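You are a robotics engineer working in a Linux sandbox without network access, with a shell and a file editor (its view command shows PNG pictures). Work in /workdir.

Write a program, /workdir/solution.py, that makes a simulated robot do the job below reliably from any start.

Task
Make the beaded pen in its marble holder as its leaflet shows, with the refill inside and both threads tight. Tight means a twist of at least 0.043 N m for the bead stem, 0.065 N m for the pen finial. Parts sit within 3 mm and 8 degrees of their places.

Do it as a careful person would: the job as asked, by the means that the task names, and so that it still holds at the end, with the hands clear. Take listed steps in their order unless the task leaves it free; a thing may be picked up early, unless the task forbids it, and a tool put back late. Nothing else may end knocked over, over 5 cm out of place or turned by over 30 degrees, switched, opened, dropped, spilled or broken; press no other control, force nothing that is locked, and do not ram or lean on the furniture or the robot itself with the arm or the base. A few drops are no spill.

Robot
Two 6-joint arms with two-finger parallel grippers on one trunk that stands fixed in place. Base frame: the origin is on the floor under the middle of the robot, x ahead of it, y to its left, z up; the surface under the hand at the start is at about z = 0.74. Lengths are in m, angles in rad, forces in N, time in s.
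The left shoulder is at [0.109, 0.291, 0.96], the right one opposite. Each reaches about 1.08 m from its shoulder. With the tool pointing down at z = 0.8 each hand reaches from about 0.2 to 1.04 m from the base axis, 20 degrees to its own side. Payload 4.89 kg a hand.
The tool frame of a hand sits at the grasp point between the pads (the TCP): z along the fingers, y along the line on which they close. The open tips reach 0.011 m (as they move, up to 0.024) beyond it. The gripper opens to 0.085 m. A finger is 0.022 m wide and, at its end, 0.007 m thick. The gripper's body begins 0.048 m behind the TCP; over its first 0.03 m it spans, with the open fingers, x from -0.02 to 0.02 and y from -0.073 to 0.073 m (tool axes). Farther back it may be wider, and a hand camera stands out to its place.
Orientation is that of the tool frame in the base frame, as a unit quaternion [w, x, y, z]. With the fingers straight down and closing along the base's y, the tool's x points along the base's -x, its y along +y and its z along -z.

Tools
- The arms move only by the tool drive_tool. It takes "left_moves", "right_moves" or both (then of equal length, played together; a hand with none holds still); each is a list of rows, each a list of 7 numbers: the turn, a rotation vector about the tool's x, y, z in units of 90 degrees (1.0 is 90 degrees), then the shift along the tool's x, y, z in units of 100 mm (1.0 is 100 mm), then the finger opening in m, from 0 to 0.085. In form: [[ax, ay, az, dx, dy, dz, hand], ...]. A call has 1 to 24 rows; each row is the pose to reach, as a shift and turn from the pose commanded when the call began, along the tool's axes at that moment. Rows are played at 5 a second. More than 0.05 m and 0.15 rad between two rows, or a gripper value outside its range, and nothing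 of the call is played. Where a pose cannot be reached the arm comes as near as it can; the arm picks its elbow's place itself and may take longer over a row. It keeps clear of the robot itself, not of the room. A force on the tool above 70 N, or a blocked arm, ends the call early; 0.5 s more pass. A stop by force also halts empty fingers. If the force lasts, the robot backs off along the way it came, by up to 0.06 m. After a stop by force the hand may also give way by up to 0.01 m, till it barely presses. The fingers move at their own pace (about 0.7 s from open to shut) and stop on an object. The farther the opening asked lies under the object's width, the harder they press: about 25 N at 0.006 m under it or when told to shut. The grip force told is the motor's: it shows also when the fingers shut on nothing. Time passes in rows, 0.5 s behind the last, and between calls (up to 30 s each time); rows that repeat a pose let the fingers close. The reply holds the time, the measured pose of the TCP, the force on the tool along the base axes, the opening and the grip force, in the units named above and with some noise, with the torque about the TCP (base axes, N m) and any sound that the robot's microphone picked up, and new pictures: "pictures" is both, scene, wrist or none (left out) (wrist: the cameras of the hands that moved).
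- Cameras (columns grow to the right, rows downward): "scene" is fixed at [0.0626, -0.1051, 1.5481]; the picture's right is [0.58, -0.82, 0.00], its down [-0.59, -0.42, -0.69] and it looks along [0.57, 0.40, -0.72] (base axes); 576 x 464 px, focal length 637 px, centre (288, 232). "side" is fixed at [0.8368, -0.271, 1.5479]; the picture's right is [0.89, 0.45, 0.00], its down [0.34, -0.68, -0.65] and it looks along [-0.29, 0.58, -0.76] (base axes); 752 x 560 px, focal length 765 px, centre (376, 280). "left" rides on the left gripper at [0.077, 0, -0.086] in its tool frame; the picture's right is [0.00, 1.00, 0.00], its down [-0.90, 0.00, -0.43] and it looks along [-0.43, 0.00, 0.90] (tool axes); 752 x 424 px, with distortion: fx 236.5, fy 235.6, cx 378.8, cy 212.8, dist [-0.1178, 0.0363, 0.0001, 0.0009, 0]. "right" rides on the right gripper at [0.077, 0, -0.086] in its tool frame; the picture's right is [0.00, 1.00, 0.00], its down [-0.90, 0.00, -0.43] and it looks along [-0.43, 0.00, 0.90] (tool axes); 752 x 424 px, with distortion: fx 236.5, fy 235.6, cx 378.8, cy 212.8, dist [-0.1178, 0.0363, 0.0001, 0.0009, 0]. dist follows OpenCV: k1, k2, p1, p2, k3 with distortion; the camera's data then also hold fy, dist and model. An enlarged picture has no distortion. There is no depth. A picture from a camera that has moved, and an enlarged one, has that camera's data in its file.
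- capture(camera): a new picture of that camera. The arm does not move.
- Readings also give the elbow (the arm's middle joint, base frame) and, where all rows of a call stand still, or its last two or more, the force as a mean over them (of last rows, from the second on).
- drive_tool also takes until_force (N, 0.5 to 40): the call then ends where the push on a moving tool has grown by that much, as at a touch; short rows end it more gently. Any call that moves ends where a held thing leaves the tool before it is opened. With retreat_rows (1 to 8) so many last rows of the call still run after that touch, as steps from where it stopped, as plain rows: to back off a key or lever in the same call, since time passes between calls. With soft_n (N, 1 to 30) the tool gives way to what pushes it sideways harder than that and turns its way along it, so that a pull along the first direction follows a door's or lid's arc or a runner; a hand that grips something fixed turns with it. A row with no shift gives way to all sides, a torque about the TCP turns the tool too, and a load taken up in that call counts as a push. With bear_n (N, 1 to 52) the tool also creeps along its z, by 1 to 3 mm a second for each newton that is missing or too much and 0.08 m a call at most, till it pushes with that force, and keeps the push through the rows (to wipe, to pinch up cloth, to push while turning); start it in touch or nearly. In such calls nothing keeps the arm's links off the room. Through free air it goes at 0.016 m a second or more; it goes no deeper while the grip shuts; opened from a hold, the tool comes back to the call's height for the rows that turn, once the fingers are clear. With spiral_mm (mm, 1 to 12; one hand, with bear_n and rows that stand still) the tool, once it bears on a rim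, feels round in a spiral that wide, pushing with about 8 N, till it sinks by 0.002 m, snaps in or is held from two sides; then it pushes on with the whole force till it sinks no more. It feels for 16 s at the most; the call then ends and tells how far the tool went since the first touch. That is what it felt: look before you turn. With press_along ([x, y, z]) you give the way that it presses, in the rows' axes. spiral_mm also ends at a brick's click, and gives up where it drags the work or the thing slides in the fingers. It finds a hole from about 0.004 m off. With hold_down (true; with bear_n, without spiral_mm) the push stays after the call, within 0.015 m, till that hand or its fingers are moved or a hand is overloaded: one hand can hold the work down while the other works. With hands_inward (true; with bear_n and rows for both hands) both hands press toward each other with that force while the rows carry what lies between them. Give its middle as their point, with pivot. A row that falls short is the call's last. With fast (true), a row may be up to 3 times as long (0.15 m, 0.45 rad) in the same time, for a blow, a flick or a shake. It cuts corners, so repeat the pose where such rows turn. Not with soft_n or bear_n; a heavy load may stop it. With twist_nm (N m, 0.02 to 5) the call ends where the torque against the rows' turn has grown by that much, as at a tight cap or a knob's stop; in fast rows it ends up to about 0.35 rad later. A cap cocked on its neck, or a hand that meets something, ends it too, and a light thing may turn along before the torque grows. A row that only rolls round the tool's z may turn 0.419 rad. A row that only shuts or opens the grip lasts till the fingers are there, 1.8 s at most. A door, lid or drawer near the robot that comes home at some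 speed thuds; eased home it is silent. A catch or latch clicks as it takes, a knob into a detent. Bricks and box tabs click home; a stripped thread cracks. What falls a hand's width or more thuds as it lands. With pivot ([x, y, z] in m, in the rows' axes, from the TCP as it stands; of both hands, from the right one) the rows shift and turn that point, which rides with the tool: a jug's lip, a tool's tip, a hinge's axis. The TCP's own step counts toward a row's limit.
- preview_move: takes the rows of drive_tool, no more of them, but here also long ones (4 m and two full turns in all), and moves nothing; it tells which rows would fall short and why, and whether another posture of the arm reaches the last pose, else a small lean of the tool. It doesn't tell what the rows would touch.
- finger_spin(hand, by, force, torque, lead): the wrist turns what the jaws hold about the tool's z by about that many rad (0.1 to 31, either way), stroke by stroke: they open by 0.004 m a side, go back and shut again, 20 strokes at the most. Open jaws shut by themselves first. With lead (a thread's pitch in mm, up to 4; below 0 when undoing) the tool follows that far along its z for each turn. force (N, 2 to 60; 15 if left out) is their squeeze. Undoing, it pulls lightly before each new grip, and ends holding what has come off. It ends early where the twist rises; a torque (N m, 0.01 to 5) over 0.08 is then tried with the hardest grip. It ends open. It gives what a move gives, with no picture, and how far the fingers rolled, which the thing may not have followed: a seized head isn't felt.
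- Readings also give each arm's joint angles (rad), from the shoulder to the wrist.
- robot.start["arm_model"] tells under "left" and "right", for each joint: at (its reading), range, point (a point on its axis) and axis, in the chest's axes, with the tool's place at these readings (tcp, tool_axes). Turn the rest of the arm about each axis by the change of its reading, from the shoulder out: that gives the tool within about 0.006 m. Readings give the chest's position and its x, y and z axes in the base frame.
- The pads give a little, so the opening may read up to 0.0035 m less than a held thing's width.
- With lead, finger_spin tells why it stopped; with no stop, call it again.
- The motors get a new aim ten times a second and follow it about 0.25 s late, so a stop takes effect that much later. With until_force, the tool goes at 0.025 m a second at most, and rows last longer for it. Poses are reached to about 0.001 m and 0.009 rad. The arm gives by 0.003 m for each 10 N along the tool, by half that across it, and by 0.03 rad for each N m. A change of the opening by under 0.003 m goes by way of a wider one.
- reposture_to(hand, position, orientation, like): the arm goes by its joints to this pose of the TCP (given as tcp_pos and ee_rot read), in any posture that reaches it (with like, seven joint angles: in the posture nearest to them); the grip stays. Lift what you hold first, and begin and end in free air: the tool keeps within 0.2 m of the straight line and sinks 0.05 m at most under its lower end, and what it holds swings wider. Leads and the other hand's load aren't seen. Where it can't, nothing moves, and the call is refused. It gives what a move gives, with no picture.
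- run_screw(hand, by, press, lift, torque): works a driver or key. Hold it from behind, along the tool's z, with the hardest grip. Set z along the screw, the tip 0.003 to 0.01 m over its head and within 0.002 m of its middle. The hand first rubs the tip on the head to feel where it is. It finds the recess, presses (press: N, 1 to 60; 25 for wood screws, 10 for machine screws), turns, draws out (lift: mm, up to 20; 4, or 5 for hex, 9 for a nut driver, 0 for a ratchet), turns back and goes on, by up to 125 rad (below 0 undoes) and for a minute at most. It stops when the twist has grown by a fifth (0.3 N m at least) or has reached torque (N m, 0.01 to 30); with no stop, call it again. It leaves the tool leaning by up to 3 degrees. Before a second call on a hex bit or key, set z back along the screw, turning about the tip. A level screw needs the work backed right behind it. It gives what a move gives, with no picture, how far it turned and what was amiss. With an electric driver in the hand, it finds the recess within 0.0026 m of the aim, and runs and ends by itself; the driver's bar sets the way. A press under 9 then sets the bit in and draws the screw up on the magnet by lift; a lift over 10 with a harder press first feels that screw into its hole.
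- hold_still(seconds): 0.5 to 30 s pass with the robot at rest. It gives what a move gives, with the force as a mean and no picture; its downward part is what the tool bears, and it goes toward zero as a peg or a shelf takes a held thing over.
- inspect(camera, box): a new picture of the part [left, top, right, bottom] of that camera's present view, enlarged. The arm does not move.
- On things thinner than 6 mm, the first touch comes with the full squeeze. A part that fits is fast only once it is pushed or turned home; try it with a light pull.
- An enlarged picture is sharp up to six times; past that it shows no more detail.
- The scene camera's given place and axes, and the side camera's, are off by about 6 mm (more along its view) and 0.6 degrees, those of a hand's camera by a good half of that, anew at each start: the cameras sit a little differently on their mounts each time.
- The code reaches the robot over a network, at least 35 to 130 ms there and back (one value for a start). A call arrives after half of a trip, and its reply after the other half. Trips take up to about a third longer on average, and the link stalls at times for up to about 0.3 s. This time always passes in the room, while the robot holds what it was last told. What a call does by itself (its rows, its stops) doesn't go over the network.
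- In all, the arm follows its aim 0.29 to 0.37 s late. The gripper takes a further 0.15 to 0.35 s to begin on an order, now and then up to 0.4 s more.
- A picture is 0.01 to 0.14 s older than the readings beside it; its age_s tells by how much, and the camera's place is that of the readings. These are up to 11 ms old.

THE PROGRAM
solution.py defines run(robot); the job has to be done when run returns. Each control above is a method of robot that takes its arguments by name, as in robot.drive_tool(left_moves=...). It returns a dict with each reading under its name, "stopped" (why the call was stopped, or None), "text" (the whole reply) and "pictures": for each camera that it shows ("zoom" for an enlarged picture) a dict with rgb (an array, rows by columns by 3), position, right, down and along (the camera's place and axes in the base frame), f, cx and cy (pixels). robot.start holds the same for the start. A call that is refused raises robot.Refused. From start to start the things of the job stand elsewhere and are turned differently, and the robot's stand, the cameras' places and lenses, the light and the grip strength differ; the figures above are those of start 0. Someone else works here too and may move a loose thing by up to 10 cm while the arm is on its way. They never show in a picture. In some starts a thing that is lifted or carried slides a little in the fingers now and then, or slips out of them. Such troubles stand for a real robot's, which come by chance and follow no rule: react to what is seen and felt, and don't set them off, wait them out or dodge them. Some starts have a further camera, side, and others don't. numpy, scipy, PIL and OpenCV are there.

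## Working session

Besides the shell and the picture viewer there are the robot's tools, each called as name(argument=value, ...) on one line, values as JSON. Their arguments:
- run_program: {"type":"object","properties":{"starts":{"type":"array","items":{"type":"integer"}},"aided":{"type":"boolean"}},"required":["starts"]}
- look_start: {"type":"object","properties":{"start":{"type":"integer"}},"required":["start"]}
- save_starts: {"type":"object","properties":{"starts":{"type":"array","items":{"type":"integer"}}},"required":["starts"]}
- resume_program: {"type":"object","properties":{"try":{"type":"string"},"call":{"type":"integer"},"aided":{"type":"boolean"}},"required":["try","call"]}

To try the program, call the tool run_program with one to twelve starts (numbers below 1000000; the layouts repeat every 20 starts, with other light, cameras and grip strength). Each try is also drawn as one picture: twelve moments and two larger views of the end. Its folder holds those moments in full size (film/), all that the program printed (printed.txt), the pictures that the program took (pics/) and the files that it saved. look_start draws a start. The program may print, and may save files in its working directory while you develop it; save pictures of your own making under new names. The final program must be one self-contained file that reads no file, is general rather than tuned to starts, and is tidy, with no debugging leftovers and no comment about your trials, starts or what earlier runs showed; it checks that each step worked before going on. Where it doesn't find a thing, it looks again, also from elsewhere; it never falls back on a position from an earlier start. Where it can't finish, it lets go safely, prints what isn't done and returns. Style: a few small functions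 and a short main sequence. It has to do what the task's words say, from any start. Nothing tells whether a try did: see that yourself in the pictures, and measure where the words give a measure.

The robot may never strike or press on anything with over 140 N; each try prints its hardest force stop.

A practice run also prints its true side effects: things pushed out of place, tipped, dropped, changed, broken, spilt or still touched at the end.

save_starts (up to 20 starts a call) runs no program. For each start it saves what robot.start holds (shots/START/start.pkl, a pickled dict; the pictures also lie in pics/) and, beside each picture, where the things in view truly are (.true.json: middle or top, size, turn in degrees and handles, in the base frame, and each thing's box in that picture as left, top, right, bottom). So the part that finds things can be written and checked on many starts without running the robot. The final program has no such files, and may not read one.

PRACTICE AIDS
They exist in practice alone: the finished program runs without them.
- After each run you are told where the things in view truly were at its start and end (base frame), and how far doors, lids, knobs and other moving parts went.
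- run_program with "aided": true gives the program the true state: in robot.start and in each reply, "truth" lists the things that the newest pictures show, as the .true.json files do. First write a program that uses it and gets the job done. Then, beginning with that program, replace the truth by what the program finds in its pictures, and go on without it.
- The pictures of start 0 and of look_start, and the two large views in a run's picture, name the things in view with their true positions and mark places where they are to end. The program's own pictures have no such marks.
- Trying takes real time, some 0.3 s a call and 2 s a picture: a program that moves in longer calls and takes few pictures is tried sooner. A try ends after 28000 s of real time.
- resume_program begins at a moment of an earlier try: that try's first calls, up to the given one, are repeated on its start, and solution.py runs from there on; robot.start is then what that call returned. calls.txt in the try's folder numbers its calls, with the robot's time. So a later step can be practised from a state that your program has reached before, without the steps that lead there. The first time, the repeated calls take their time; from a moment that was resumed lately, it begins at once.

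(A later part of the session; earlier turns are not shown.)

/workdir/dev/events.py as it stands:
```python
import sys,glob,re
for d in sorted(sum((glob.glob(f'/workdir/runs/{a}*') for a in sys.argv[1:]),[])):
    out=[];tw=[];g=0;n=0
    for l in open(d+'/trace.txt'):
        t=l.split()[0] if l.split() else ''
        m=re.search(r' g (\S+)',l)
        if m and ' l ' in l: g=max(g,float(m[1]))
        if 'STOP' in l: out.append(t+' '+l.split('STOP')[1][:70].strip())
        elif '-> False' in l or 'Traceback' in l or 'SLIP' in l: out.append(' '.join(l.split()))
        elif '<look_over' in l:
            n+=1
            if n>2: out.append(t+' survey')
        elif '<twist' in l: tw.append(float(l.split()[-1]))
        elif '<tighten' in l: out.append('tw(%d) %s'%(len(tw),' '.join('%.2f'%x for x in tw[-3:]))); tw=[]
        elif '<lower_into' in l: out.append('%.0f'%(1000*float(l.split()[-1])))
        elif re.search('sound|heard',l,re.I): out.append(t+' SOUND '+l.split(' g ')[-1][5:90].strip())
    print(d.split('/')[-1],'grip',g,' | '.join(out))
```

run_program(starts=[400,401,402,403,404,405,406,407,408,409,410,411])

```text
start 400: the program ran to its end; ended at 616 s after 379 calls; force stops 0; side effects: none; picture: runs/029_start400/film.png
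truly, at the start (base frame, m): pen barrel middle [0.691, 0.394, 0.783], turned -74.0 degrees; ink refill middle [0.648, 0.382, 0.777], turned -74.0 degrees; brass spacer bead middle [0.622, 0.105, 0.744], turned 107.0 degrees; teal clay bead middle [0.721, 0.248, 0.745], turned 135.0 degrees; pink clay bead middle [0.599, 0.034, 0.746], turned 158.0 degrees; daisy clay bead middle [0.718, 0.092, 0.748], turned 82.0 degrees; purple clay bead middle [0.668, 0.126, 0.746], turned 6.0 degrees; white clay bead middle [0.479, 0.246, 0.745], turned 58.0 degrees; brass spacer bead middle [0.456, 0.16, 0.744], turned 58.0 degrees; bead stem middle [0.605, 0.369, 0.818], turned -74.0 degrees; pen finial middle [0.541, 0.265, 0.747], turned -136.0 degrees; earring box middle [0.525, -0.058, 0.749], turned -86.0 degrees; pink mailer left inner wall middle [0.543, -0.143, 0.741], turned to -0.0 degrees (shut 90.0, open 0.0); pendant box middle [0.635, -0.058, 0.749], turned -86.0 degrees; pink mailer left wall top middle [0.543, -0.174, 0.741], turned to -0.0 degrees (shut 90.0, open 0.0); pink mailer left outer wall middle [0.543, -0.205, 0.741], turned to -0.0 degrees (shut 90.0, open 0.0)
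truly, at the end (base frame, m): pen barrel middle [0.636, 0.23, 0.785], turned -77.0 degrees; ink refill middle [0.636, 0.23, 0.786], turned -79.0 degrees; brass spacer bead middle [0.636, 0.231, 0.84], turned 7.0 degrees; teal clay bead middle [0.636, 0.23, 0.849], turned -148.0 degrees; pink clay bead middle [0.636, 0.23, 0.86], turned 73.0 degrees; daisy clay bead middle [0.636, 0.23, 0.874], turned 7.0 degrees; purple clay bead middle [0.637, 0.231, 0.888], turned -83.0 degrees; white clay bead middle [0.637, 0.231, 0.899], turned -31.0 degrees; brass spacer bead middle [0.637, 0.231, 0.908], turned -32.0 degrees; bead stem middle [0.636, 0.23, 0.869], turned 74.0 degrees; pen finial middle [0.637, 0.231, 0.92], turned 6.0 degrees; pink mailer left outer wall middle [0.543, -0.205, 0.741], turned to -0.0 degrees (shut 90.0, open 0.0); pink mailer left wall top middle [0.543, -0.174, 0.741], turned to -0.0 degrees (shut 90.0, open 0.0); pink mailer left back ear middle [0.621, -0.214, 0.741], turned to 0.0 degrees (shut 90.0, open 0.0); pink mailer left inner wall middle [0.543, -0.143, 0.741], turned to -0.0 degrees (shut 90.0, open 0.0); pink mailer left front ear middle [0.465, -0.214, 0.741], turned to -0.0 degrees (shut 90.0, open 0.0)
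truly, parts that move: pink mailer left inner wall turns from 90 (shut) to 0 (open) degrees: -0 at the start, -0 to -0 on the way, -0 at the end; pink mailer left wall top turns from 90 (shut) to 0 (open) degrees: -0 at the start, -0 to -0 on the way, -0 at the end; pink mailer left outer wall turns from 90 (shut) to 0 (open) degrees: -0 at the start, -0 to -0 on the way, -0 at the end; pink mailer left back ear turns from 90 (shut) to 0 (open) degrees: 0 at the start, 0 to 0 on the way, 0 at the end; pink mailer left front ear turns from 90 (shut) to 0 (open) degrees: -0 at the start, -0 to -0 on the way, -0 at the end
The pen is made.
sim 616 s, real 1156 s, 81 pictures

start 401: the program ran to its end; ended at 646 s after 370 calls; force stops 0; side effects: none; picture: runs/029_start401/film.png
truly, at the start (base frame, m): pen barrel middle [0.806, 0.345, 0.783], turned -80.0 degrees; ink refill middle [0.762, 0.337, 0.777], turned -80.0 degrees; brass spacer bead middle [0.601, 0.225, 0.744], turned 148.0 degrees; teal clay bead middle [0.806, 0.114, 0.745], turned 64.0 degrees; pink clay bead middle [0.649, 0.341, 0.746], turned -75.0 degrees; daisy clay bead middle [0.656, 0.202, 0.748], turned 88.0 degrees; purple clay bead middle [0.606, 0.395, 0.746], turned -38.0 degrees; white clay bead middle [0.85, 0.25, 0.745], turned -127.0 degrees; brass spacer bead middle [0.678, 0.072, 0.744], turned 122.0 degrees; bead stem middle [0.718, 0.33, 0.818], turned -80.0 degrees; pen finial middle [0.838, 0.205, 0.747], turned 173.0 degrees; earring box middle [0.625, -0.058, 0.749], turned -86.0 degrees; pendant box middle [0.735, -0.058, 0.749], turned -86.0 degrees; pink mailer left inner wall middle [0.643, -0.143, 0.741], turned to -0.0 degrees (shut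 90.0, open 0.0); pink mailer left wall top middle [0.643, -0.174, 0.741], turned to -0.0 degrees (shut 90.0, open 0.0); pink mailer left front ear middle [0.565, -0.214, 0.741], turned to -0.0 degrees (shut 90.0, open 0.0)
truly, at the end (base frame, m): pen barrel middle [0.736, 0.23, 0.785], turned -82.0 degrees; ink refill middle [0.736, 0.23, 0.786], turned -79.0 degrees; brass spacer bead middle [0.737, 0.23, 0.84], turned 41.0 degrees; teal clay bead middle [0.736, 0.23, 0.849], turned -31.0 degrees; pink clay bead middle [0.737, 0.23, 0.86], turned -166.0 degrees; daisy clay bead middle [0.737, 0.23, 0.874], turned 0.0 degrees; purple clay bead middle [0.737, 0.229, 0.888], turned -149.0 degrees; white clay bead middle [0.737, 0.229, 0.899], turned 144.0 degrees; brass spacer bead middle [0.738, 0.229, 0.908], turned 82.0 degrees; bead stem middle [0.737, 0.23, 0.869], turned 62.0 degrees; pen finial middle [0.737, 0.23, 0.92], turned -66.0 degrees; pink mailer left front ear middle [0.565, -0.214, 0.741], turned to -0.0 degrees (shut 90.0, open 0.0); pink mailer left outer wall middle [0.643, -0.205, 0.741], turned to -0.0 degrees (shut 90.0, open 0.0); pink mailer left wall top middle [0.643, -0.174, 0.741], turned to -0.0 degrees (shut 90.0, open 0.0); pink mailer front wall middle [0.563, -0.315, 0.741], turned to 0.0 degrees (shut 90.0, open 0.0); pink mailer left inner wall middle [0.643, -0.143, 0.741], turned to -0.0 degrees (shut 90.0, open 0.0)
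truly, parts that move: pink mailer left inner wall turns from 90 (shut) to 0 (open) degrees: -0 at the start, -0 to -0 on the way, -0 at the end; pink mailer left wall top turns from 90 (shut) to 0 (open) degrees: -0 at the start, -0 to -0 on the way, -0 at the end; pink mailer left front ear turns from 90 (shut) to 0 (open) degrees: -0 at the start, -0 to -0 on the way, -0 at the end; pink mailer left outer wall turns from 90 (shut) to 0 (open) degrees: -0 at the start, -0 to -0 on the way, -0 at the end; pink mailer front wall turns from 90 (shut) to 0 (open) degrees: 0 at the start, 0 to 0 on the way, 0 at the end
Trouble with the brass bead: it is not seen on the stem.
The pen is made.
sim 646 s, real 1200 s, 83 pictures

start 402: the program ran to its end; ended at 651 s after 367 calls; force stops 0; side effects: none; picture: runs/029_start402/film.png
truly, at the start (base frame, m): pen barrel middle [0.798, 0.332, 0.783], turned -93.0 degrees; ink refill middle [0.754, 0.334, 0.777], turned -93.0 degrees; brass spacer bead middle [0.764, 0.188, 0.744], turned -82.0 degrees; teal clay bead middle [0.898, 0.096, 0.745], turned -131.0 degrees; pink clay bead middle [0.728, 0.059, 0.746], turned 1.0 degrees; daisy clay bead middle [0.655, 0.188, 0.748], turned 96.0 degrees; purple clay bead middle [0.887, 0.478, 0.746], turned -36.0 degrees; white clay bead middle [0.917, 0.187, 0.745], turned -151.0 degrees; brass spacer bead middle [0.821, 0.041, 0.744], turned 47.0 degrees; bead stem middle [0.709, 0.337, 0.818], turned -93.0 degrees; pen finial middle [0.767, 0.253, 0.747], turned 148.0 degrees; earring box middle [0.725, -0.058, 0.749], turned -86.0 degrees; pen parts block middle [0.754, 0.334, 0.757], turned -93.0 degrees; pink mailer left front ear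 middle [0.665, -0.214, 0.741], turned to -0.0 degrees (shut 90.0, open 0.0); pink mailer left inner wall middle [0.743, -0.143, 0.741], turned to -0.0 degrees (shut 90.0, open 0.0); pink mailer left wall top middle [0.743, -0.174, 0.741], turned to -0.0 degrees (shut 90.0, open 0.0)
truly, at the end (base frame, m): pen barrel middle [0.836, 0.23, 0.785], turned -89.0 degrees; ink refill middle [0.836, 0.23, 0.786], turned -90.0 degrees; brass spacer bead middle [0.837, 0.23, 0.908], turned -174.0 degrees; teal clay bead middle [0.837, 0.23, 0.849], turned 130.0 degrees; pink clay bead middle [0.836, 0.23, 0.86], turned -89.0 degrees; daisy clay bead middle [0.837, 0.23, 0.874], turned 1.0 degrees; purple clay bead middle [0.837, 0.23, 0.888], turned -129.0 degrees; white clay bead middle [0.837, 0.23, 0.899], turned 118.0 degrees; brass spacer bead middle [0.836, 0.231, 0.84], turned -46.0 degrees; bead stem middle [0.837, 0.23, 0.869], turned 14.0 degrees; pen finial middle [0.837, 0.23, 0.92], turned -78.0 degrees; pink mailer left front ear middle [0.665, -0.214, 0.741], turned to -0.0 degrees (shut 90.0, open 0.0); pink mailer front wall middle [0.663, -0.315, 0.741], turned to 0.0 degrees (shut 90.0, open 0.0); marble pen holder middle [0.835, 0.23, 0.761], turned -90.0 degrees; pink mailer left outer wall middle [0.743, -0.205, 0.741], turned to -0.0 degrees (shut 90.0, open 0.0); pink mailer left wall top middle [0.743, -0.174, 0.741], turned to -0.0 degrees (shut 90.0, open 0.0)
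truly, parts that move: pink mailer left front ear turns from 90 (shut) to 0 (open) degrees: -0 at the start, -0 to -0 on the way, -0 at the end; pink mailer left inner wall turns from 90 (shut) to 0 (open) degrees: -0 at the start, -0 to -0 on the way, -0 at the end; pink mailer left wall top turns from 90 (shut) to 0 (open) degrees: -0 at the start, -0 to -0 on the way, -0 at the end; pink mailer front wall turns from 90 (shut) to 0 (open) degrees: 0 at the start, 0 to 0 on the way, 0 at the end; pink mailer left outer wall turns from 90 (shut) to 0 (open) degrees: -0 at the start, -0 to -0 on the way, -0 at the end
The pen is made.
sim 651 s, real 1208 s, 82 pictures

start 403: the program ran to its end; ended at 670 s after 388 calls; force stops 0; side effects: none; picture: runs/029_start403/film.png
truly, at the start (base frame, m): pen barrel middle [0.543, 0.4, 0.783], turned -98.0 degrees; ink refill middle [0.499, 0.406, 0.777], turned -98.0 degrees; brass spacer bead middle [0.416, 0.219, 0.744], turned -3.0 degrees; teal clay bead middle [0.411, 0.285, 0.745], turned -141.0 degrees; pink clay bead middle [0.344, 0.299, 0.746], turned -96.0 degrees; daisy clay bead middle [0.593, 0.333, 0.748], turned 43.0 degrees; purple clay bead middle [0.592, 0.113, 0.746], turned 86.0 degrees; white clay bead middle [0.535, 0.046, 0.745], turned 168.0 degrees; brass spacer bead middle [0.438, 0.152, 0.744], turned -55.0 degrees; bead stem middle [0.454, 0.412, 0.818], turned -98.0 degrees; pen finial middle [0.451, 0.062, 0.747], turned -102.0 degrees; pendant box middle [0.535, -0.058, 0.749], turned -86.0 degrees; earring box middle [0.425, -0.058, 0.749], turned -86.0 degrees; marble pen holder middle [0.535, 0.23, 0.761], turned -90.0 degrees; pink mailer left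 inner wall middle [0.443, -0.143, 0.741], turned to -0.0 degrees (shut 90.0, open 0.0); pink mailer left wall top middle [0.443, -0.174, 0.741], turned to -0.0 degrees (shut 90.0, open 0.0)
truly, at the end (base frame, m): pen barrel middle [0.535, 0.23, 0.785], turned -107.0 degrees; ink refill middle [0.534, 0.23, 0.786], turned -111.0 degrees; brass spacer bead middle [0.534, 0.23, 0.84], turned -84.0 degrees; teal clay bead middle [0.534, 0.23, 0.849], turned 141.0 degrees; pink clay bead middle [0.533, 0.23, 0.86], turned -169.0 degrees; daisy clay bead middle [0.533, 0.23, 0.874], turned 150.0 degrees; purple clay bead middle [0.533, 0.23, 0.888], turned 1.0 degrees; white clay bead middle [0.533, 0.23, 0.899], turned 80.0 degrees; brass spacer bead middle [0.533, 0.23, 0.908], turned -137.0 degrees; bead stem middle [0.533, 0.23, 0.869], turned 9.0 degrees; pen finial middle [0.533, 0.23, 0.92], turned 33.0 degrees; pink mailer left back ear middle [0.521, -0.214, 0.741], turned to 0.0 degrees (shut 90.0, open 0.0); pink mailer left lid wing middle [0.603, -0.221, 0.741], turned to 0.0 degrees (shut 90.0, open 0.0); pink mailer back wall middle [0.523, -0.315, 0.741], turned to -0.0 degrees (shut 90.0, open 0.0); pink mailer lid middle [0.602, -0.315, 0.741], turned to -0.0 degrees (shut 90.0, open 0.0); pink mailer left outer wall middle [0.443, -0.205, 0.741], turned to -0.0 degrees (shut 90.0, open 0.0)
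truly, parts that move: pink mailer left inner wall turns from 90 (shut) to 0 (open) degrees: -0 at the start, -0 to -0 on the way, -0 at the end; pink mailer left wall top turns from 90 (shut) to 0 (open) degrees: -0 at the start, -0 to -0 on the way, -0 at the end; pink mailer left back ear turns from 90 (shut) to 0 (open) degrees: 0 at the start, 0 to 0 on the way, 0 at the end; pink mailer left lid wing turns from 90 (shut) to 0 (open) degrees: 0 at the start, 0 to 0 on the way, 0 at the end; pink mailer back wall turns from 90 (shut) to 0 (open) degrees: -0 at the start, -0 to -0 on the way, -0 at the end; pink mailer lid turns from 90 (shut) to 0 (open) degrees: -0 at the start, -0 to -0 on the way, -0 at the end; pink mailer left outer wall turns from 90 (shut) to 0 (open) degrees: -0 at the start, -0 to -0 on the way, -0 at the end
The pen is made.
sim 670 s, real 1187 s, 83 pictures

start 404: the program ran to its end; ended at 632 s after 362 calls; force stops 0; side effects: none; picture: runs/029_start404/film.png
truly, at the start (base frame, m): pen barrel middle [0.657, 0.398, 0.783], turned -102.0 degrees; ink refill middle [0.613, 0.408, 0.777], turned -102.0 degrees; brass spacer bead middle [0.682, 0.063, 0.744], turned 147.0 degrees; teal clay bead middle [0.548, 0.271, 0.745], turned 50.0 degrees; pink clay bead middle [0.735, 0.172, 0.746], turned 121.0 degrees; daisy clay bead middle [0.49, 0.144, 0.748], turned 94.0 degrees; purple clay bead middle [0.661, 0.029, 0.746], turned 4.0 degrees; white clay bead middle [0.48, 0.282, 0.745], turned 179.0 degrees; brass spacer bead middle [0.572, 0.18, 0.744], turned 12.0 degrees; bead stem middle [0.569, 0.417, 0.818], turned -102.0 degrees; pen finial middle [0.551, 0.122, 0.747], turned -45.0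 degrees; pendant box middle [0.635, -0.058, 0.749], turned -86.0 degrees; pink mailer left back ear middle [0.621, -0.214, 0.741], turned to 0.0 degrees (shut 90.0, open 0.0); pink mailer left lid wing middle [0.703, -0.221, 0.741], turned to 0.0 degrees (shut 90.0, open 0.0); pen parts block middle [0.613, 0.407, 0.757], turned -102.0 degrees; pink mailer left inner wall middle [0.543, -0.143, 0.741], turned to -0.0 degrees (shut 90.0, open 0.0)
truly, at the end (base frame, m): pen barrel middle [0.635, 0.229, 0.785], turned -110.0 degrees; ink refill middle [0.635, 0.23, 0.786], turned -116.0 degrees; brass spacer bead middle [0.634, 0.23, 0.84], turned 83.0 degrees; teal clay bead middle [0.634, 0.23, 0.849], turned -42.0 degrees; pink clay bead middle [0.634, 0.23, 0.86], turned 41.0 degrees; daisy clay bead middle [0.634, 0.23, 0.874], turned -178.0 degrees; purple clay bead middle [0.634, 0.23, 0.888], turned -82.0 degrees; white clay bead middle [0.633, 0.23, 0.899], turned 97.0 degrees; brass spacer bead middle [0.633, 0.23, 0.908], turned -74.0 degrees; bead stem middle [0.634, 0.23, 0.869], turned 15.0 degrees; pen finial middle [0.633, 0.23, 0.92], turned 94.0 degrees; pink mailer left outer wall middle [0.543, -0.205, 0.741], turned to -0.0 degrees (shut 90.0, open 0.0); pink mailer left wall top middle [0.543, -0.174, 0.741], turned to -0.0 degrees (shut 90.0, open 0.0); pink mailer left back ear middle [0.621, -0.214, 0.741], turned to 0.0 degrees (shut 90.0, open 0.0); pink mailer left inner wall middle [0.543, -0.143, 0.741], turned to -0.0 degrees (shut 90.0, open 0.0); pink mailer middle [0.543, -0.315, 0.741], turned -90.0 degrees
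truly, parts that move: pink mailer left back ear turns from 90 (shut) to 0 (open) degrees: 0 at the start, 0 to 0 on the way, 0 at the end; pink mailer left lid wing turns from 90 (shut) to 0 (open) degrees: 0 at the start, 0 to 0 on the way, 0 at the end; pink mailer left inner wall turns from 90 (shut) to 0 (open) degrees: -0 at the start, -0 to -0 on the way, -0 at the end; pink mailer left outer wall turns from 90 (shut) to 0 (open) degrees: -0 at the start, -0 to -0 on the way, -0 at the end; pink mailer left wall top turns from 90 (shut) to 0 (open) degrees: -0 at the start, -0 to -0 on the way, -0 at the end; pink mailer left front ear turns from 90 (shut) to 0 (open) degrees: -0 at the start, -0 to -0 on the way, -0 at the end
The pen is made.
sim 632 s, real 1136 s, 80 pictures

start 405: the program ran to its end; ended at 649 s after 381 calls; force stops 0; side effects: none; picture: runs/029_start405/film.png
truly, at the start (base frame, m): pen barrel middle [0.775, 0.421, 0.783], turned -72.0 degrees; ink refill middle [0.732, 0.407, 0.777], turned -72.0 degrees; brass spacer bead middle [0.644, 0.19, 0.744], turned -160.0 degrees; teal clay bead middle [0.542, 0.215, 0.745], turned -164.0 degrees; pink clay bead middle [0.549, 0.051, 0.746], turned -114.0 degrees; daisy clay bead middle [0.599, 0.139, 0.748], turned 156.0 degrees; purple clay bead middle [0.56, 0.413, 0.746], turned -135.0 degrees; white clay bead middle [0.806, 0.147, 0.745], turned -177.0 degrees; brass spacer bead middle [0.53, 0.152, 0.744], turned 172.0 degrees; bead stem middle [0.689, 0.393, 0.818], turned -72.0 degrees; pen finial middle [0.812, 0.109, 0.747], turned -26.0 degrees; earring box middle [0.625, -0.008, 0.749], turned -86.0 degrees; pink mailer left inner wall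 middle [0.643, -0.093, 0.741], turned to -0.0 degrees (shut 90.0, open 0.0); pen parts block middle [0.732, 0.407, 0.757], turned -72.0 degrees; pink mailer left wall top middle [0.643, -0.124, 0.741], turned to -0.0 degrees (shut 90.0, open 0.0); pink mailer left front ear middle [0.565, -0.164, 0.741], turned to -0.0 degrees (shut 90.0, open 0.0)
truly, at the end (base frame, m): pen barrel middle [0.736, 0.28, 0.785], turned -78.0 degrees; ink refill middle [0.737, 0.28, 0.786], turned -85.0 degrees; brass spacer bead middle [0.736, 0.281, 0.908], turned 112.0 degrees; teal clay bead middle [0.736, 0.281, 0.849], turned 110.0 degrees; pink clay bead middle [0.736, 0.281, 0.86], turned 129.0 degrees; daisy clay bead middle [0.736, 0.281, 0.874], turned 68.0 degrees; purple clay bead middle [0.736, 0.281, 0.888], turned 137.0 degrees; white clay bead middle [0.736, 0.281, 0.899], turned -102.0 degrees; brass spacer bead middle [0.736, 0.28, 0.84], turned 104.0 degrees; bead stem middle [0.736, 0.281, 0.869], turned 62.0 degrees; pen finial middle [0.736, 0.281, 0.92], turned 104.0 degrees; pink mailer front wall middle [0.563, -0.265, 0.741], turned to 0.0 degrees (shut 90.0, open 0.0); pink mailer left front ear middle [0.565, -0.164, 0.741], turned to -0.0 degrees (shut 90.0, open 0.0); pink mailer middle [0.643, -0.265, 0.741], turned -90.0 degrees; pink mailer left outer wall middle [0.643, -0.155, 0.741], turned to -0.0 degrees (shut 90.0, open 0.0); pink mailer left wall top middle [0.643, -0.124, 0.741], turned to -0.0 degrees (shut 90.0, open 0.0)
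truly, parts that move: pink mailer left inner wall turns from 90 (shut) to 0 (open) degrees: -0 at the start, -0 to -0 on the way, -0 at the end; pink mailer left wall top turns from 90 (shut) to 0 (open) degrees: -0 at the start, -0 to -0 on the way, -0 at the end; pink mailer left front ear turns from 90 (shut) to 0 (open) degrees: -0 at the start, -0 to -0 on the way, -0 at the end; pink mailer front wall turns from 90 (shut) to 0 (open) degrees: 0 at the start, 0 to 0 on the way, 0 at the end; pink mailer left outer wall turns from 90 (shut) to 0 (open) degrees: -0 at the start, -0 to -0 on the way, -0 at the end
The pen is made.
sim 649 s, real 1170 s, 86 pictures

start 406: the program ran to its end; ended at 621 s after 366 calls; force stops 0; side effects: none; picture: runs/029_start406/film.png
truly, at the start (base frame, m): pen barrel middle [0.733, 0.334, 0.783], turned -113.0 degrees; ink refill middle [0.691, 0.351, 0.777], turned -113.0 degrees; brass spacer bead middle [0.558, 0.073, 0.744], turned -45.0 degrees; teal clay bead middle [0.563, 0.199, 0.745], turned -80.0 degrees; pink clay bead middle [0.685, 0.488, 0.746], turned -54.0 degrees; daisy clay bead middle [0.578, 0.364, 0.748], turned -166.0 degrees; purple clay bead middle [0.659, 0.15, 0.746], turned -36.0 degrees; white clay bead middle [0.692, -0.007, 0.745], turned 69.0 degrees; brass spacer bead middle [0.5, 0.267, 0.744], turned -72.0 degrees; bead stem middle [0.65, 0.368, 0.818], turned -113.0 degrees; pen finial middle [0.565, 0.015, 0.747], turned -70.0 degrees; earring box middle [0.575, -0.058, 0.749], turned -86.0 degrees; pen parts block middle [0.691, 0.351, 0.757], turned -113.0 degrees; pink mailer left inner wall middle [0.593, -0.143, 0.741], turned to -0.0 degrees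 (shut 90.0, open 0.0); pendant box middle [0.685, -0.058, 0.749], turned -86.0 degrees; pink mailer left wall top middle [0.593, -0.174, 0.741], turned to -0.0 degrees (shut 90.0, open 0.0)
truly, at the end (base frame, m): pen barrel middle [0.685, 0.231, 0.785], turned -116.0 degrees; ink refill middle [0.686, 0.23, 0.786], turned -145.0 degrees; brass spacer bead middle [0.687, 0.231, 0.908], turned -124.0 degrees; teal clay bead middle [0.686, 0.231, 0.849], turned -169.0 degrees; pink clay bead middle [0.686, 0.23, 0.86], turned -125.0 degrees; daisy clay bead middle [0.686, 0.231, 0.874], turned 116.0 degrees; purple clay bead middle [0.686, 0.231, 0.888], turned -111.0 degrees; white clay bead middle [0.687, 0.231, 0.899], turned 162.0 degrees; brass spacer bead middle [0.686, 0.231, 0.84], turned -156.0 degrees; bead stem middle [0.686, 0.231, 0.869], turned 17.0 degrees; pen finial middle [0.687, 0.23, 0.92], turned 78.0 degrees; pink mailer left outer wall middle [0.593, -0.205, 0.741], turned to -0.0 degrees (shut 90.0, open 0.0); pink mailer left front ear middle [0.515, -0.214, 0.741], turned to -0.0 degrees (shut 90.0, open 0.0); pink mailer left wall top middle [0.593, -0.174, 0.741], turned to -0.0 degrees (shut 90.0, open 0.0); pink mailer left inner wall middle [0.593, -0.143, 0.741], turned to -0.0 degrees (shut 90.0, open 0.0); pink mailer middle [0.593, -0.315, 0.741], turned -90.0 degrees
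truly, parts that move: pink mailer left inner wall turns from 90 (shut) to 0 (open) degrees: -0 at the start, -0 to -0 on the way, -0 at the end; pink mailer left wall top turns from 90 (shut) to 0 (open) degrees: -0 at the start, -0 to -0 on the way, -0 at the end; pink mailer left outer wall turns from 90 (shut) to 0 (open) degrees: -0 at the start, -0 to -0 on the way, -0 at the end; pink mailer left front ear turns from 90 (shut) to 0 (open) degrees: -0 at the start, -0 to -0 on the way, -0 at the end; pink mailer left back ear turns from 90 (shut) to 0 (open) degrees: 0 at the start, 0 to 0 on the way, 0 at the end
The pen is made.
sim 621 s, real 1148 s, 77 pictures

start 407: the program ran to its end; ended at 688 s after 395 calls; force stops 0; side effects: none; picture: runs/029_start407/film.png
truly, at the start (base frame, m): pen barrel middle [0.609, 0.442, 0.783], turned -113.0 degrees; ink refill middle [0.567, 0.459, 0.777], turned -113.0 degrees; brass spacer bead middle [0.736, 0.157, 0.744], turned -157.0 degrees; teal clay bead middle [0.481, 0.306, 0.745], turned 154.0 degrees; pink clay bead middle [0.631, 0.129, 0.746], turned 121.0 degrees; daisy clay bead middle [0.484, 0.21, 0.748], turned 169.0 degrees; purple clay bead middle [0.489, 0.14, 0.746], turned 153.0 degrees; white clay bead middle [0.477, 0.095, 0.745], turned -151.0 degrees; brass spacer bead middle [0.587, 0.15, 0.744], turned 10.0 degrees; bead stem middle [0.526, 0.477, 0.818], turned -113.0 degrees; pen finial middle [0.588, 0.569, 0.747], turned 1.0 degrees; earring box middle [0.525, 0.042, 0.749], turned -86.0 degrees; pendant box middle [0.635, 0.042, 0.749], turned -86.0 degrees; pink mailer left inner wall middle [0.543, -0.043, 0.741], turned to -0.0 degrees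 (shut 90.0, open 0.0); pink mailer left wall top middle [0.543, -0.074, 0.741], turned to -0.0 degrees (shut 90.0, open 0.0); pink mailer left outer wall middle [0.543, -0.105, 0.741], turned to -0.0 degrees (shut 90.0, open 0.0)
truly, at the end (base frame, m): pen barrel middle [0.636, 0.33, 0.785], turned -111.0 degrees; ink refill middle [0.635, 0.33, 0.786], turned -154.0 degrees; brass spacer bead middle [0.637, 0.33, 0.84], turned 122.0 degrees; teal clay bead middle [0.637, 0.33, 0.849], turned 67.0 degrees; pink clay bead middle [0.637, 0.33, 0.86], turned 38.0 degrees; daisy clay bead middle [0.636, 0.331, 0.874], turned 87.0 degrees; purple clay bead middle [0.636, 0.33, 0.888], turned -130.0 degrees; white clay bead middle [0.636, 0.331, 0.899], turned -57.0 degrees; brass spacer bead middle [0.637, 0.331, 0.908], turned -80.0 degrees; bead stem middle [0.636, 0.33, 0.869], turned 20.0 degrees; pen finial middle [0.637, 0.33, 0.92], turned 134.0 degrees; pink mailer middle [0.543, -0.215, 0.741], turned -90.0 degrees; pink mailer back wall middle [0.623, -0.215, 0.741], turned to -0.0 degrees (shut 90.0, open 0.0); pink mailer front wall middle [0.463, -0.215, 0.741], turned to 0.0 degrees (shut 90.0, open 0.0); pink mailer right outer wall middle [0.543, -0.325, 0.741], turned to -0.0 degrees (shut 90.0, open 0.0); pink mailer right back ear middle [0.621, -0.316, 0.741], turned to 0.0 degrees (shut 90.0, open 0.0)
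truly, parts that move: pink mailer left inner wall turns from 90 (shut) to 0 (open) degrees: -0 at the start, -0 to -0 on the way, -0 at the end; pink mailer left wall top turns from 90 (shut) to 0 (open) degrees: -0 at the start, -0 to -0 on the way, -0 at the end; pink mailer left outer wall turns from 90 (shut) to 0 (open) degrees: -0 at the start, -0 to -0 on the way, -0 at the end; pink mailer back wall turns from 90 (shut) to 0 (open) degrees: -0 at the start, -0 to -0 on the way, -0 at the end; pink mailer front wall turns from 90 (shut) to 0 (open) degrees: 0 at the start, 0 to 0 on the way, 0 at the end; pink mailer right outer wall turns from 90 (shut) to 0 (open) degrees: -0 at the start, -0 to -0 on the way, -0 at the end; pink mailer right back ear turns from 90 (shut) to 0 (open) degrees: 0 at the start, 0 to 0 on the way, 0 at the end; pink mailer left front ear turns from 90 (shut) to 0 (open) degrees: -0 at the start, -0 to -0 on the way, -0 at the end
The pen is made.
sim 688 s, real 1187 s, 85 pictures

start 408: the program ran to its end; ended at 642 s after 369 calls; force stops 0; side effects: none; picture: runs/029_start408/film.png
truly, at the start (base frame, m): pen barrel middle [0.545, 0.374, 0.783], turned -82.0 degrees; ink refill middle [0.501, 0.368, 0.777], turned -82.0 degrees; brass spacer bead middle [0.439, 0.102, 0.744], turned -54.0 degrees; teal clay bead middle [0.655, 0.027, 0.745], turned -51.0 degrees; pink clay bead middle [0.713, -0.035, 0.746], turned -110.0 degrees; daisy clay bead middle [0.595, 0.16, 0.748], turned 93.0 degrees; purple clay bead middle [0.528, 0.113, 0.746], turned 74.0 degrees; white clay bead middle [0.489, 0.038, 0.745], turned 157.0 degrees; brass spacer bead middle [0.424, 0.16, 0.744], turned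 41.0 degrees; bead stem middle [0.456, 0.362, 0.818], turned -82.0 degrees; pen finial middle [0.45, 0.028, 0.747], turned 78.0 degrees; pendant box middle [0.585, -0.058, 0.749], turned -86.0 degrees; earring box middle [0.475, -0.058, 0.749], turned -86.0 degrees; pink mailer left inner wall middle [0.493, -0.143, 0.741], turned to -0.0 degrees (shut 90.0, open 0.0); pink mailer left wall top middle [0.493, -0.174, 0.741], turned to -0.0 degrees (shut 90.0, open 0.0); pink mailer left back ear middle [0.571, -0.214, 0.741], turned to 0.0 degrees (shut 90.0, open 0.0)
truly, at the end (base frame, m): pen barrel middle [0.586, 0.23, 0.785], turned -79.0 degrees; ink refill middle [0.586, 0.23, 0.786], turned -75.0 degrees; brass spacer bead middle [0.586, 0.231, 0.908], turned -137.0 degrees; teal clay bead middle [0.586, 0.231, 0.849], turned -115.0 degrees; pink clay bead middle [0.586, 0.23, 0.86], turned 165.0 degrees; daisy clay bead middle [0.586, 0.231, 0.874], turned 3.0 degrees; purple clay bead middle [0.586, 0.231, 0.888], turned -11.0 degrees; white clay bead middle [0.586, 0.231, 0.899], turned 73.0 degrees; brass spacer bead middle [0.586, 0.231, 0.84], turned -33.0 degrees; bead stem middle [0.586, 0.231, 0.869], turned 73.0 degrees; pen finial middle [0.586, 0.231, 0.92], turned -142.0 degrees; pink mailer left back ear middle [0.571, -0.214, 0.741], turned to 0.0 degrees (shut 90.0, open 0.0); pink mailer left outer wall middle [0.493, -0.205, 0.741], turned to -0.0 degrees (shut 90.0, open 0.0); pink mailer left wall top middle [0.493, -0.174, 0.741], turned to -0.0 degrees (shut 90.0, open 0.0); pink mailer left lid wing middle [0.653, -0.221, 0.741], turned to 0.0 degrees (shut 90.0, open 0.0); pink mailer back wall middle [0.573, -0.315, 0.741], turned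 to -0.0 degrees (shut 90.0, open 0.0)
truly, parts that move: pink mailer left inner wall turns from 90 (shut) to 0 (open) degrees: -0 at the start, -0 to -0 on the way, -0 at the end; pink mailer left wall top turns from 90 (shut) to 0 (open) degrees: -0 at the start, -0 to -0 on the way, -0 at the end; pink mailer left back ear turns from 90 (shut) to 0 (open) degrees: 0 at the start, 0 to 0 on the way, 0 at the end; pink mailer left outer wall turns from 90 (shut) to 0 (open) degrees: -0 at the start, -0 to -0 on the way, -0 at the end; pink mailer left lid wing turns from 90 (shut) to 0 (open) degrees: 0 at the start, 0 to 0 on the way, 0 at the end; pink mailer back wall turns from 90 (shut) to 0 (open) degrees: -0 at the start, -0 to -0 on the way, -0 at the end
The pen is made.
sim 642 s, real 1155 s, 81 pictures

start 409: the program ran to its end; ended at 665 s after 364 calls; force stops 0; side effects: none; picture: runs/029_start409/film.png
truly, at the start (base frame, m): pen barrel middle [0.752, 0.398, 0.783], turned -111.0 degrees; ink refill middle [0.71, 0.414, 0.777], turned -111.0 degrees; brass spacer bead middle [0.693, 0.141, 0.744], turned -55.0 degrees; teal clay bead middle [0.807, 0.175, 0.745], turned -156.0 degrees; pink clay bead middle [0.545, 0.215, 0.746], turned -72.0 degrees; daisy clay bead middle [0.537, 0.082, 0.748], turned -153.0 degrees; purple clay bead middle [0.704, 0.31, 0.746], turned -162.0 degrees; white clay bead middle [0.568, 0.297, 0.745], turned 34.0 degrees; brass spacer bead middle [0.774, 0.326, 0.744], turned -145.0 degrees; bead stem middle [0.668, 0.43, 0.818], turned -111.0 degrees; pen finial middle [0.643, 0.206, 0.747], turned 111.0 degrees; earring box middle [0.625, -0.058, 0.749], turned -86.0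 degrees; pink mailer left inner wall middle [0.643, -0.143, 0.741], turned to -0.0 degrees (shut 90.0, open 0.0); pink mailer left wall top middle [0.643, -0.174, 0.741], turned to -0.0 degrees (shut 90.0, open 0.0); pendant box middle [0.735, -0.058, 0.749], turned -86.0 degrees; pink mailer left front ear middle [0.565, -0.214, 0.741], turned to -0.0 degrees (shut 90.0, open 0.0)
truly, at the end (base frame, m): pen barrel middle [0.735, 0.23, 0.785], turned -117.0 degrees; ink refill middle [0.735, 0.23, 0.786], turned -117.0 degrees; brass spacer bead middle [0.737, 0.23, 0.908], turned -132.0 degrees; teal clay bead middle [0.736, 0.23, 0.849], turned -91.0 degrees; pink clay bead middle [0.736, 0.23, 0.86], turned -158.0 degrees; daisy clay bead middle [0.736, 0.23, 0.874], turned 124.0 degrees; purple clay bead middle [0.736, 0.23, 0.888], turned -85.0 degrees; white clay bead middle [0.737, 0.23, 0.899], turned -46.0 degrees; brass spacer bead middle [0.736, 0.23, 0.84], turned 142.0 degrees; bead stem middle [0.736, 0.23, 0.869], turned 13.0 degrees; pen finial middle [0.737, 0.23, 0.92], turned -108.0 degrees; pink mailer left front ear middle [0.565, -0.214, 0.741], turned to -0.0 degrees (shut 90.0, open 0.0); pink mailer left outer wall middle [0.643, -0.205, 0.741], turned to -0.0 degrees (shut 90.0, open 0.0); pink mailer front wall middle [0.563, -0.315, 0.741], turned to 0.0 degrees (shut 90.0, open 0.0); pink mailer left wall top middle [0.643, -0.174, 0.741], turned to -0.0 degrees (shut 90.0, open 0.0); pink mailer left inner wall middle [0.643, -0.143, 0.741], turned to -0.0 degrees (shut 90.0, open 0.0)
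truly, parts that move: pink mailer left inner wall turns from 90 (shut) to 0 (open) degrees: -0 at the start, -0 to -0 on the way, -0 at the end; pink mailer left wall top turns from 90 (shut) to 0 (open) degrees: -0 at the start, -0 to -0 on the way, -0 at the end; pink mailer left front ear turns from 90 (shut) to 0 (open) degrees: -0 at the start, -0 to -0 on the way, -0 at the end; pink mailer left outer wall turns from 90 (shut) to 0 (open) degrees: -0 at the start, -0 to -0 on the way, -0 at the end; pink mailer front wall turns from 90 (shut) to 0 (open) degrees: 0 at the start, 0 to 0 on the way, 0 at the end
The pen is made.
sim 664 s, real 1152 s, 78 pictures

start 410: the program ran to its end; ended at 683 s after 399 calls; force stops 0; side effects: none; picture: runs/029_start410/film.png
truly, at the start (base frame, m): pen barrel middle [0.491, 0.355, 0.783], turned -78.0 degrees; ink refill middle [0.447, 0.346, 0.777], turned -78.0 degrees; brass spacer bead middle [0.642, 0.262, 0.744], turned -90.0 degrees; teal clay bead middle [0.431, 0.022, 0.745], turned -137.0 degrees; pink clay bead middle [0.423, 0.095, 0.746], turned 59.0 degrees; daisy clay bead middle [0.608, 0.275, 0.748], turned -122.0 degrees; purple clay bead middle [0.466, 0.141, 0.746], turned 2.0 degrees; white clay bead middle [0.493, 0.081, 0.745], turned -176.0 degrees; brass spacer bead middle [0.331, 0.372, 0.744], turned 157.0 degrees; bead stem middle [0.403, 0.337, 0.818], turned -78.0 degrees; pen finial middle [0.517, 0.157, 0.747], turned -52.0 degrees; pendant box middle [0.535, -0.058, 0.749], turned -86.0 degrees; marble pen holder middle [0.535, 0.23, 0.761], turned -90.0 degrees; earring box middle [0.425, -0.058, 0.749], turned -86.0 degrees; pen leaflet middle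 [0.819, 0.242, 0.873], turned -102.0 degrees; pen parts block middle [0.447, 0.346, 0.757], turned -78.0 degrees
truly, at the end (base frame, m): pen barrel middle [0.536, 0.23, 0.785], turned -76.0 degrees; ink refill middle [0.535, 0.231, 0.786], turned -74.0 degrees; brass spacer bead middle [0.537, 0.231, 0.84], turned -35.0 degrees; teal clay bead middle [0.536, 0.231, 0.849], turned 139.0 degrees; pink clay bead middle [0.537, 0.231, 0.86], turned -29.0 degrees; daisy clay bead middle [0.537, 0.231, 0.874], turned -48.0 degrees; purple clay bead middle [0.536, 0.231, 0.888], turned -86.0 degrees; white clay bead middle [0.537, 0.231, 0.899], turned 95.0 degrees; brass spacer bead middle [0.537, 0.231, 0.908], turned 71.0 degrees; bead stem middle [0.536, 0.231, 0.869], turned 74.0 degrees; pen finial middle [0.536, 0.231, 0.92], turned 46.0 degrees; pink mailer left back ear middle [0.521, -0.214, 0.741], turned to 0.0 degrees (shut 90.0, open 0.0); pink mailer left lid wing middle [0.603, -0.221, 0.741], turned to 0.0 degrees (shut 90.0, open 0.0); pink mailer back wall middle [0.523, -0.315, 0.741], turned to -0.0 degrees (shut 90.0, open 0.0); pink mailer lid middle [0.602, -0.315, 0.741], turned to -0.0 degrees (shut 90.0, open 0.0); pink mailer left outer wall middle [0.443, -0.205, 0.741], turned to -0.0 degrees (shut 90.0, open 0.0)
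truly, parts that move: pink mailer left back ear turns from 90 (shut) to 0 (open) degrees: 0 at the start, 0 to 0 on the way, 0 at the end; pink mailer left lid wing turns from 90 (shut) to 0 (open) degrees: 0 at the start, 0 to 0 on the way, 0 at the end; pink mailer back wall turns from 90 (shut) to 0 (open) degrees: -0 at the start, -0 to -0 on the way, -0 at the end; pink mailer lid turns from 90 (shut) to 0 (open) degrees: -0 at the start, -0 to -0 on the way, -0 at the end; pink mailer left outer wall turns from 90 (shut) to 0 (open) degrees: -0 at the start, -0 to -0 on the way, -0 at the end; pink mailer left inner wall turns from 90 (shut) to 0 (open) degrees: -0 at the start, -0 to -0 on the way, -0 at the end; pink mailer left wall top turns from 90 (shut) to 0 (open) degrees: -0 at the start, -0 to -0 on the way, -0 at the end
The pen is made.
sim 683 s, real 1241 s, 85 pictures

start 411: the program ran to its end; ended at 590 s after 360 calls; force stops 0; side effects: none; picture: runs/029_start411/film.png
truly, at the start (base frame, m): pen barrel middle [0.652, 0.388, 0.783], turned -82.0 degrees; ink refill middle [0.607, 0.381, 0.777], turned -82.0 degrees; brass spacer bead middle [0.626, 0.136, 0.744], turned -39.0 degrees; teal clay bead middle [0.463, 0.356, 0.745], turned -113.0 degrees; pink clay bead middle [0.45, 0.092, 0.746], turned 118.0 degrees; daisy clay bead middle [0.508, 0.305, 0.748], turned -155.0 degrees; purple clay bead middle [0.387, 0.209, 0.746], turned 52.0 degrees; white clay bead middle [0.483, 0.178, 0.745], turned 124.0 degrees; brass spacer bead middle [0.448, 0.221, 0.744], turned -23.0 degrees; bead stem middle [0.563, 0.375, 0.818], turned -82.0 degrees; pen finial middle [0.499, 0.358, 0.747], turned -30.0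 degrees; pendant box middle [0.585, -0.058, 0.749], turned -86.0 degrees; earring box middle [0.475, -0.058, 0.749], turned -86.0 degrees; pink mailer left inner wall middle [0.493, -0.143, 0.741], turned to -0.0 degrees (shut 90.0, open 0.0); marble pen holder middle [0.585, 0.23, 0.761], turned -90.0 degrees; pink mailer left wall top middle [0.493, -0.174, 0.741], turned to -0.0 degrees (shut 90.0, open 0.0)
truly, at the end (base frame, m): pen barrel middle [0.586, 0.23, 0.785], turned -71.0 degrees; ink refill middle [0.586, 0.23, 0.786], turned -87.0 degrees; brass spacer bead middle [0.586, 0.231, 0.84], turned -137.0 degrees; teal clay bead middle [0.587, 0.23, 0.849], turned 155.0 degrees; pink clay bead middle [0.587, 0.23, 0.86], turned 27.0 degrees; daisy clay bead middle [0.587, 0.231, 0.874], turned 145.0 degrees; purple clay bead middle [0.587, 0.23, 0.888], turned -61.0 degrees; white clay bead middle [0.587, 0.23, 0.899], turned 41.0 degrees; brass spacer bead middle [0.587, 0.231, 0.908], turned -116.0 degrees; bead stem middle [0.587, 0.23, 0.869], turned 64.0 degrees; pen finial middle [0.587, 0.231, 0.92], turned 103.0 degrees; pink mailer left back ear middle [0.571, -0.214, 0.741], turned to 0.0 degrees (shut 90.0, open 0.0); pink mailer left outer wall middle [0.493, -0.205, 0.741], turned to -0.0 degrees (shut 90.0, open 0.0); pink mailer left wall top middle [0.493, -0.174, 0.741], turned to -0.0 degrees (shut 90.0, open 0.0); pink mailer left lid wing middle [0.653, -0.221, 0.741], turned to 0.0 degrees (shut 90.0, open 0.0); pink mailer back wall middle [0.573, -0.315, 0.741], turned to -0.0 degrees (shut 90.0, open 0.0)
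truly, parts that move: pink mailer left inner wall turns from 90 (shut) to 0 (open) degrees: -0 at the start, -0 to -0 on the way, -0 at the end; pink mailer left wall top turns from 90 (shut) to 0 (open) degrees: -0 at the start, -0 to -0 on the way, -0 at the end; pink mailer left back ear turns from 90 (shut) to 0 (open) degrees: 0 at the start, 0 to 0 on the way, 0 at the end; pink mailer left outer wall turns from 90 (shut) to 0 (open) degrees: -0 at the start, -0 to -0 on the way, -0 at the end; pink mailer left lid wing turns from 90 (shut) to 0 (open) degrees: 0 at the start, 0 to 0 on the way, 0 at the end; pink mailer back wall turns from 90 (shut) to 0 (open) degrees: -0 at the start, -0 to -0 on the way, -0 at the end
The pen is made.
sim 590 s, real 1096 s, 77 pictures
```

```bash
cd /workdir; python3 dev/events.py 029
```

```text
029_start400 grip 24.5 36 | 36 | 4 | tw(7) 0.08 0.08 0.08 | 68 | 68 | 64 | 52 | 38 | 25 | 15 | 2 | tw(6) 0.08 0.10 0.13
029_start401 grip 40.5 36 | 36 | 4 | tw(6) 0.06 0.08 0.07 | 67 | 68 | 65 | 53 | 37 | 25 | 440.9 SOUND heard: thud | 450.7 survey | 15 | 2 | tw(3) 0.08 0.12 0.11
029_start402 grip 37.4 36 | 39 | 4 | tw(5) 0.05 0.10 0.07 | 70 | 67 | 65 | 53 | 37 | 399.1 survey | 415.3 survey | 24 | 15 | 2 | tw(3) 0.09 0.10 0.14
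029_start403 grip 32.4 36 | 36 | 4 | tw(7) 0.07 0.08 0.07 | 68 | 67 | 65 | 53 | 38 | 25 | 16 | 2 | tw(8) 0.12 0.10 0.15
029_start404 grip 41.6 36 | 37 | 4 | tw(9) 0.08 0.06 0.12 | 68 | 68 | 66 | 324.6 survey | 53 | 37 | 26 | 15 | 3 | tw(3) 0.12 0.09 0.11
029_start405 grip 43.7 36 | 37 | 4 | tw(5) 0.08 0.04 0.09 | 67 | 252.7 survey | 68 | 65 | 53 | 36 | 24 | 434.8 survey | 439.4 survey | 16 | 2 | tw(3) 0.16 0.19 0.15
029_start406 grip 33.6 13 | 36 | 39 | 4 | tw(8) 0.06 0.06 0.14 | 66 | 67 | 64 | 54 | 36 | 24 | 16 | 2 | tw(6) 0.11 0.06 0.11
029_start407 grip 37.6 36 | 37 | 4 | tw(6) 0.05 0.08 0.10 | 69 | 68 | 66 | 53 | 37 | 25 | 16 | 4 | tw(3) 0.14 0.11 0.12
029_start408 grip 32.5 36 | 36 | 4 | tw(6) 0.05 0.06 0.10 | 68 | 68 | 66 | 53 | 37 | 25 | 16 | 2 | tw(4) 0.10 0.10 0.12
029_start409 grip 28.7 36 | 38 | 4 | tw(8) 0.08 0.08 0.07 | 68 | 280.1 survey | 69 | 65 | 52 | 38 | 25 | 15 | 2 | tw(10) 0.10 0.10 0.12
029_start410 grip 43.3 36 | 37 | 4 | tw(5) 0.07 0.08 0.11 | 68 | 68 | 65 | 53 | 37 | 26 | 15 | 2 | tw(3) 0.19 0.23 0.16
029_start411 grip 34.7 36 | 38 | 4 | tw(5) 0.06 0.07 0.11 | 68 | 68 | 65 | 53 | 37 | 25 | 14 | 2 | tw(3) 0.10 0.09 0.12
```

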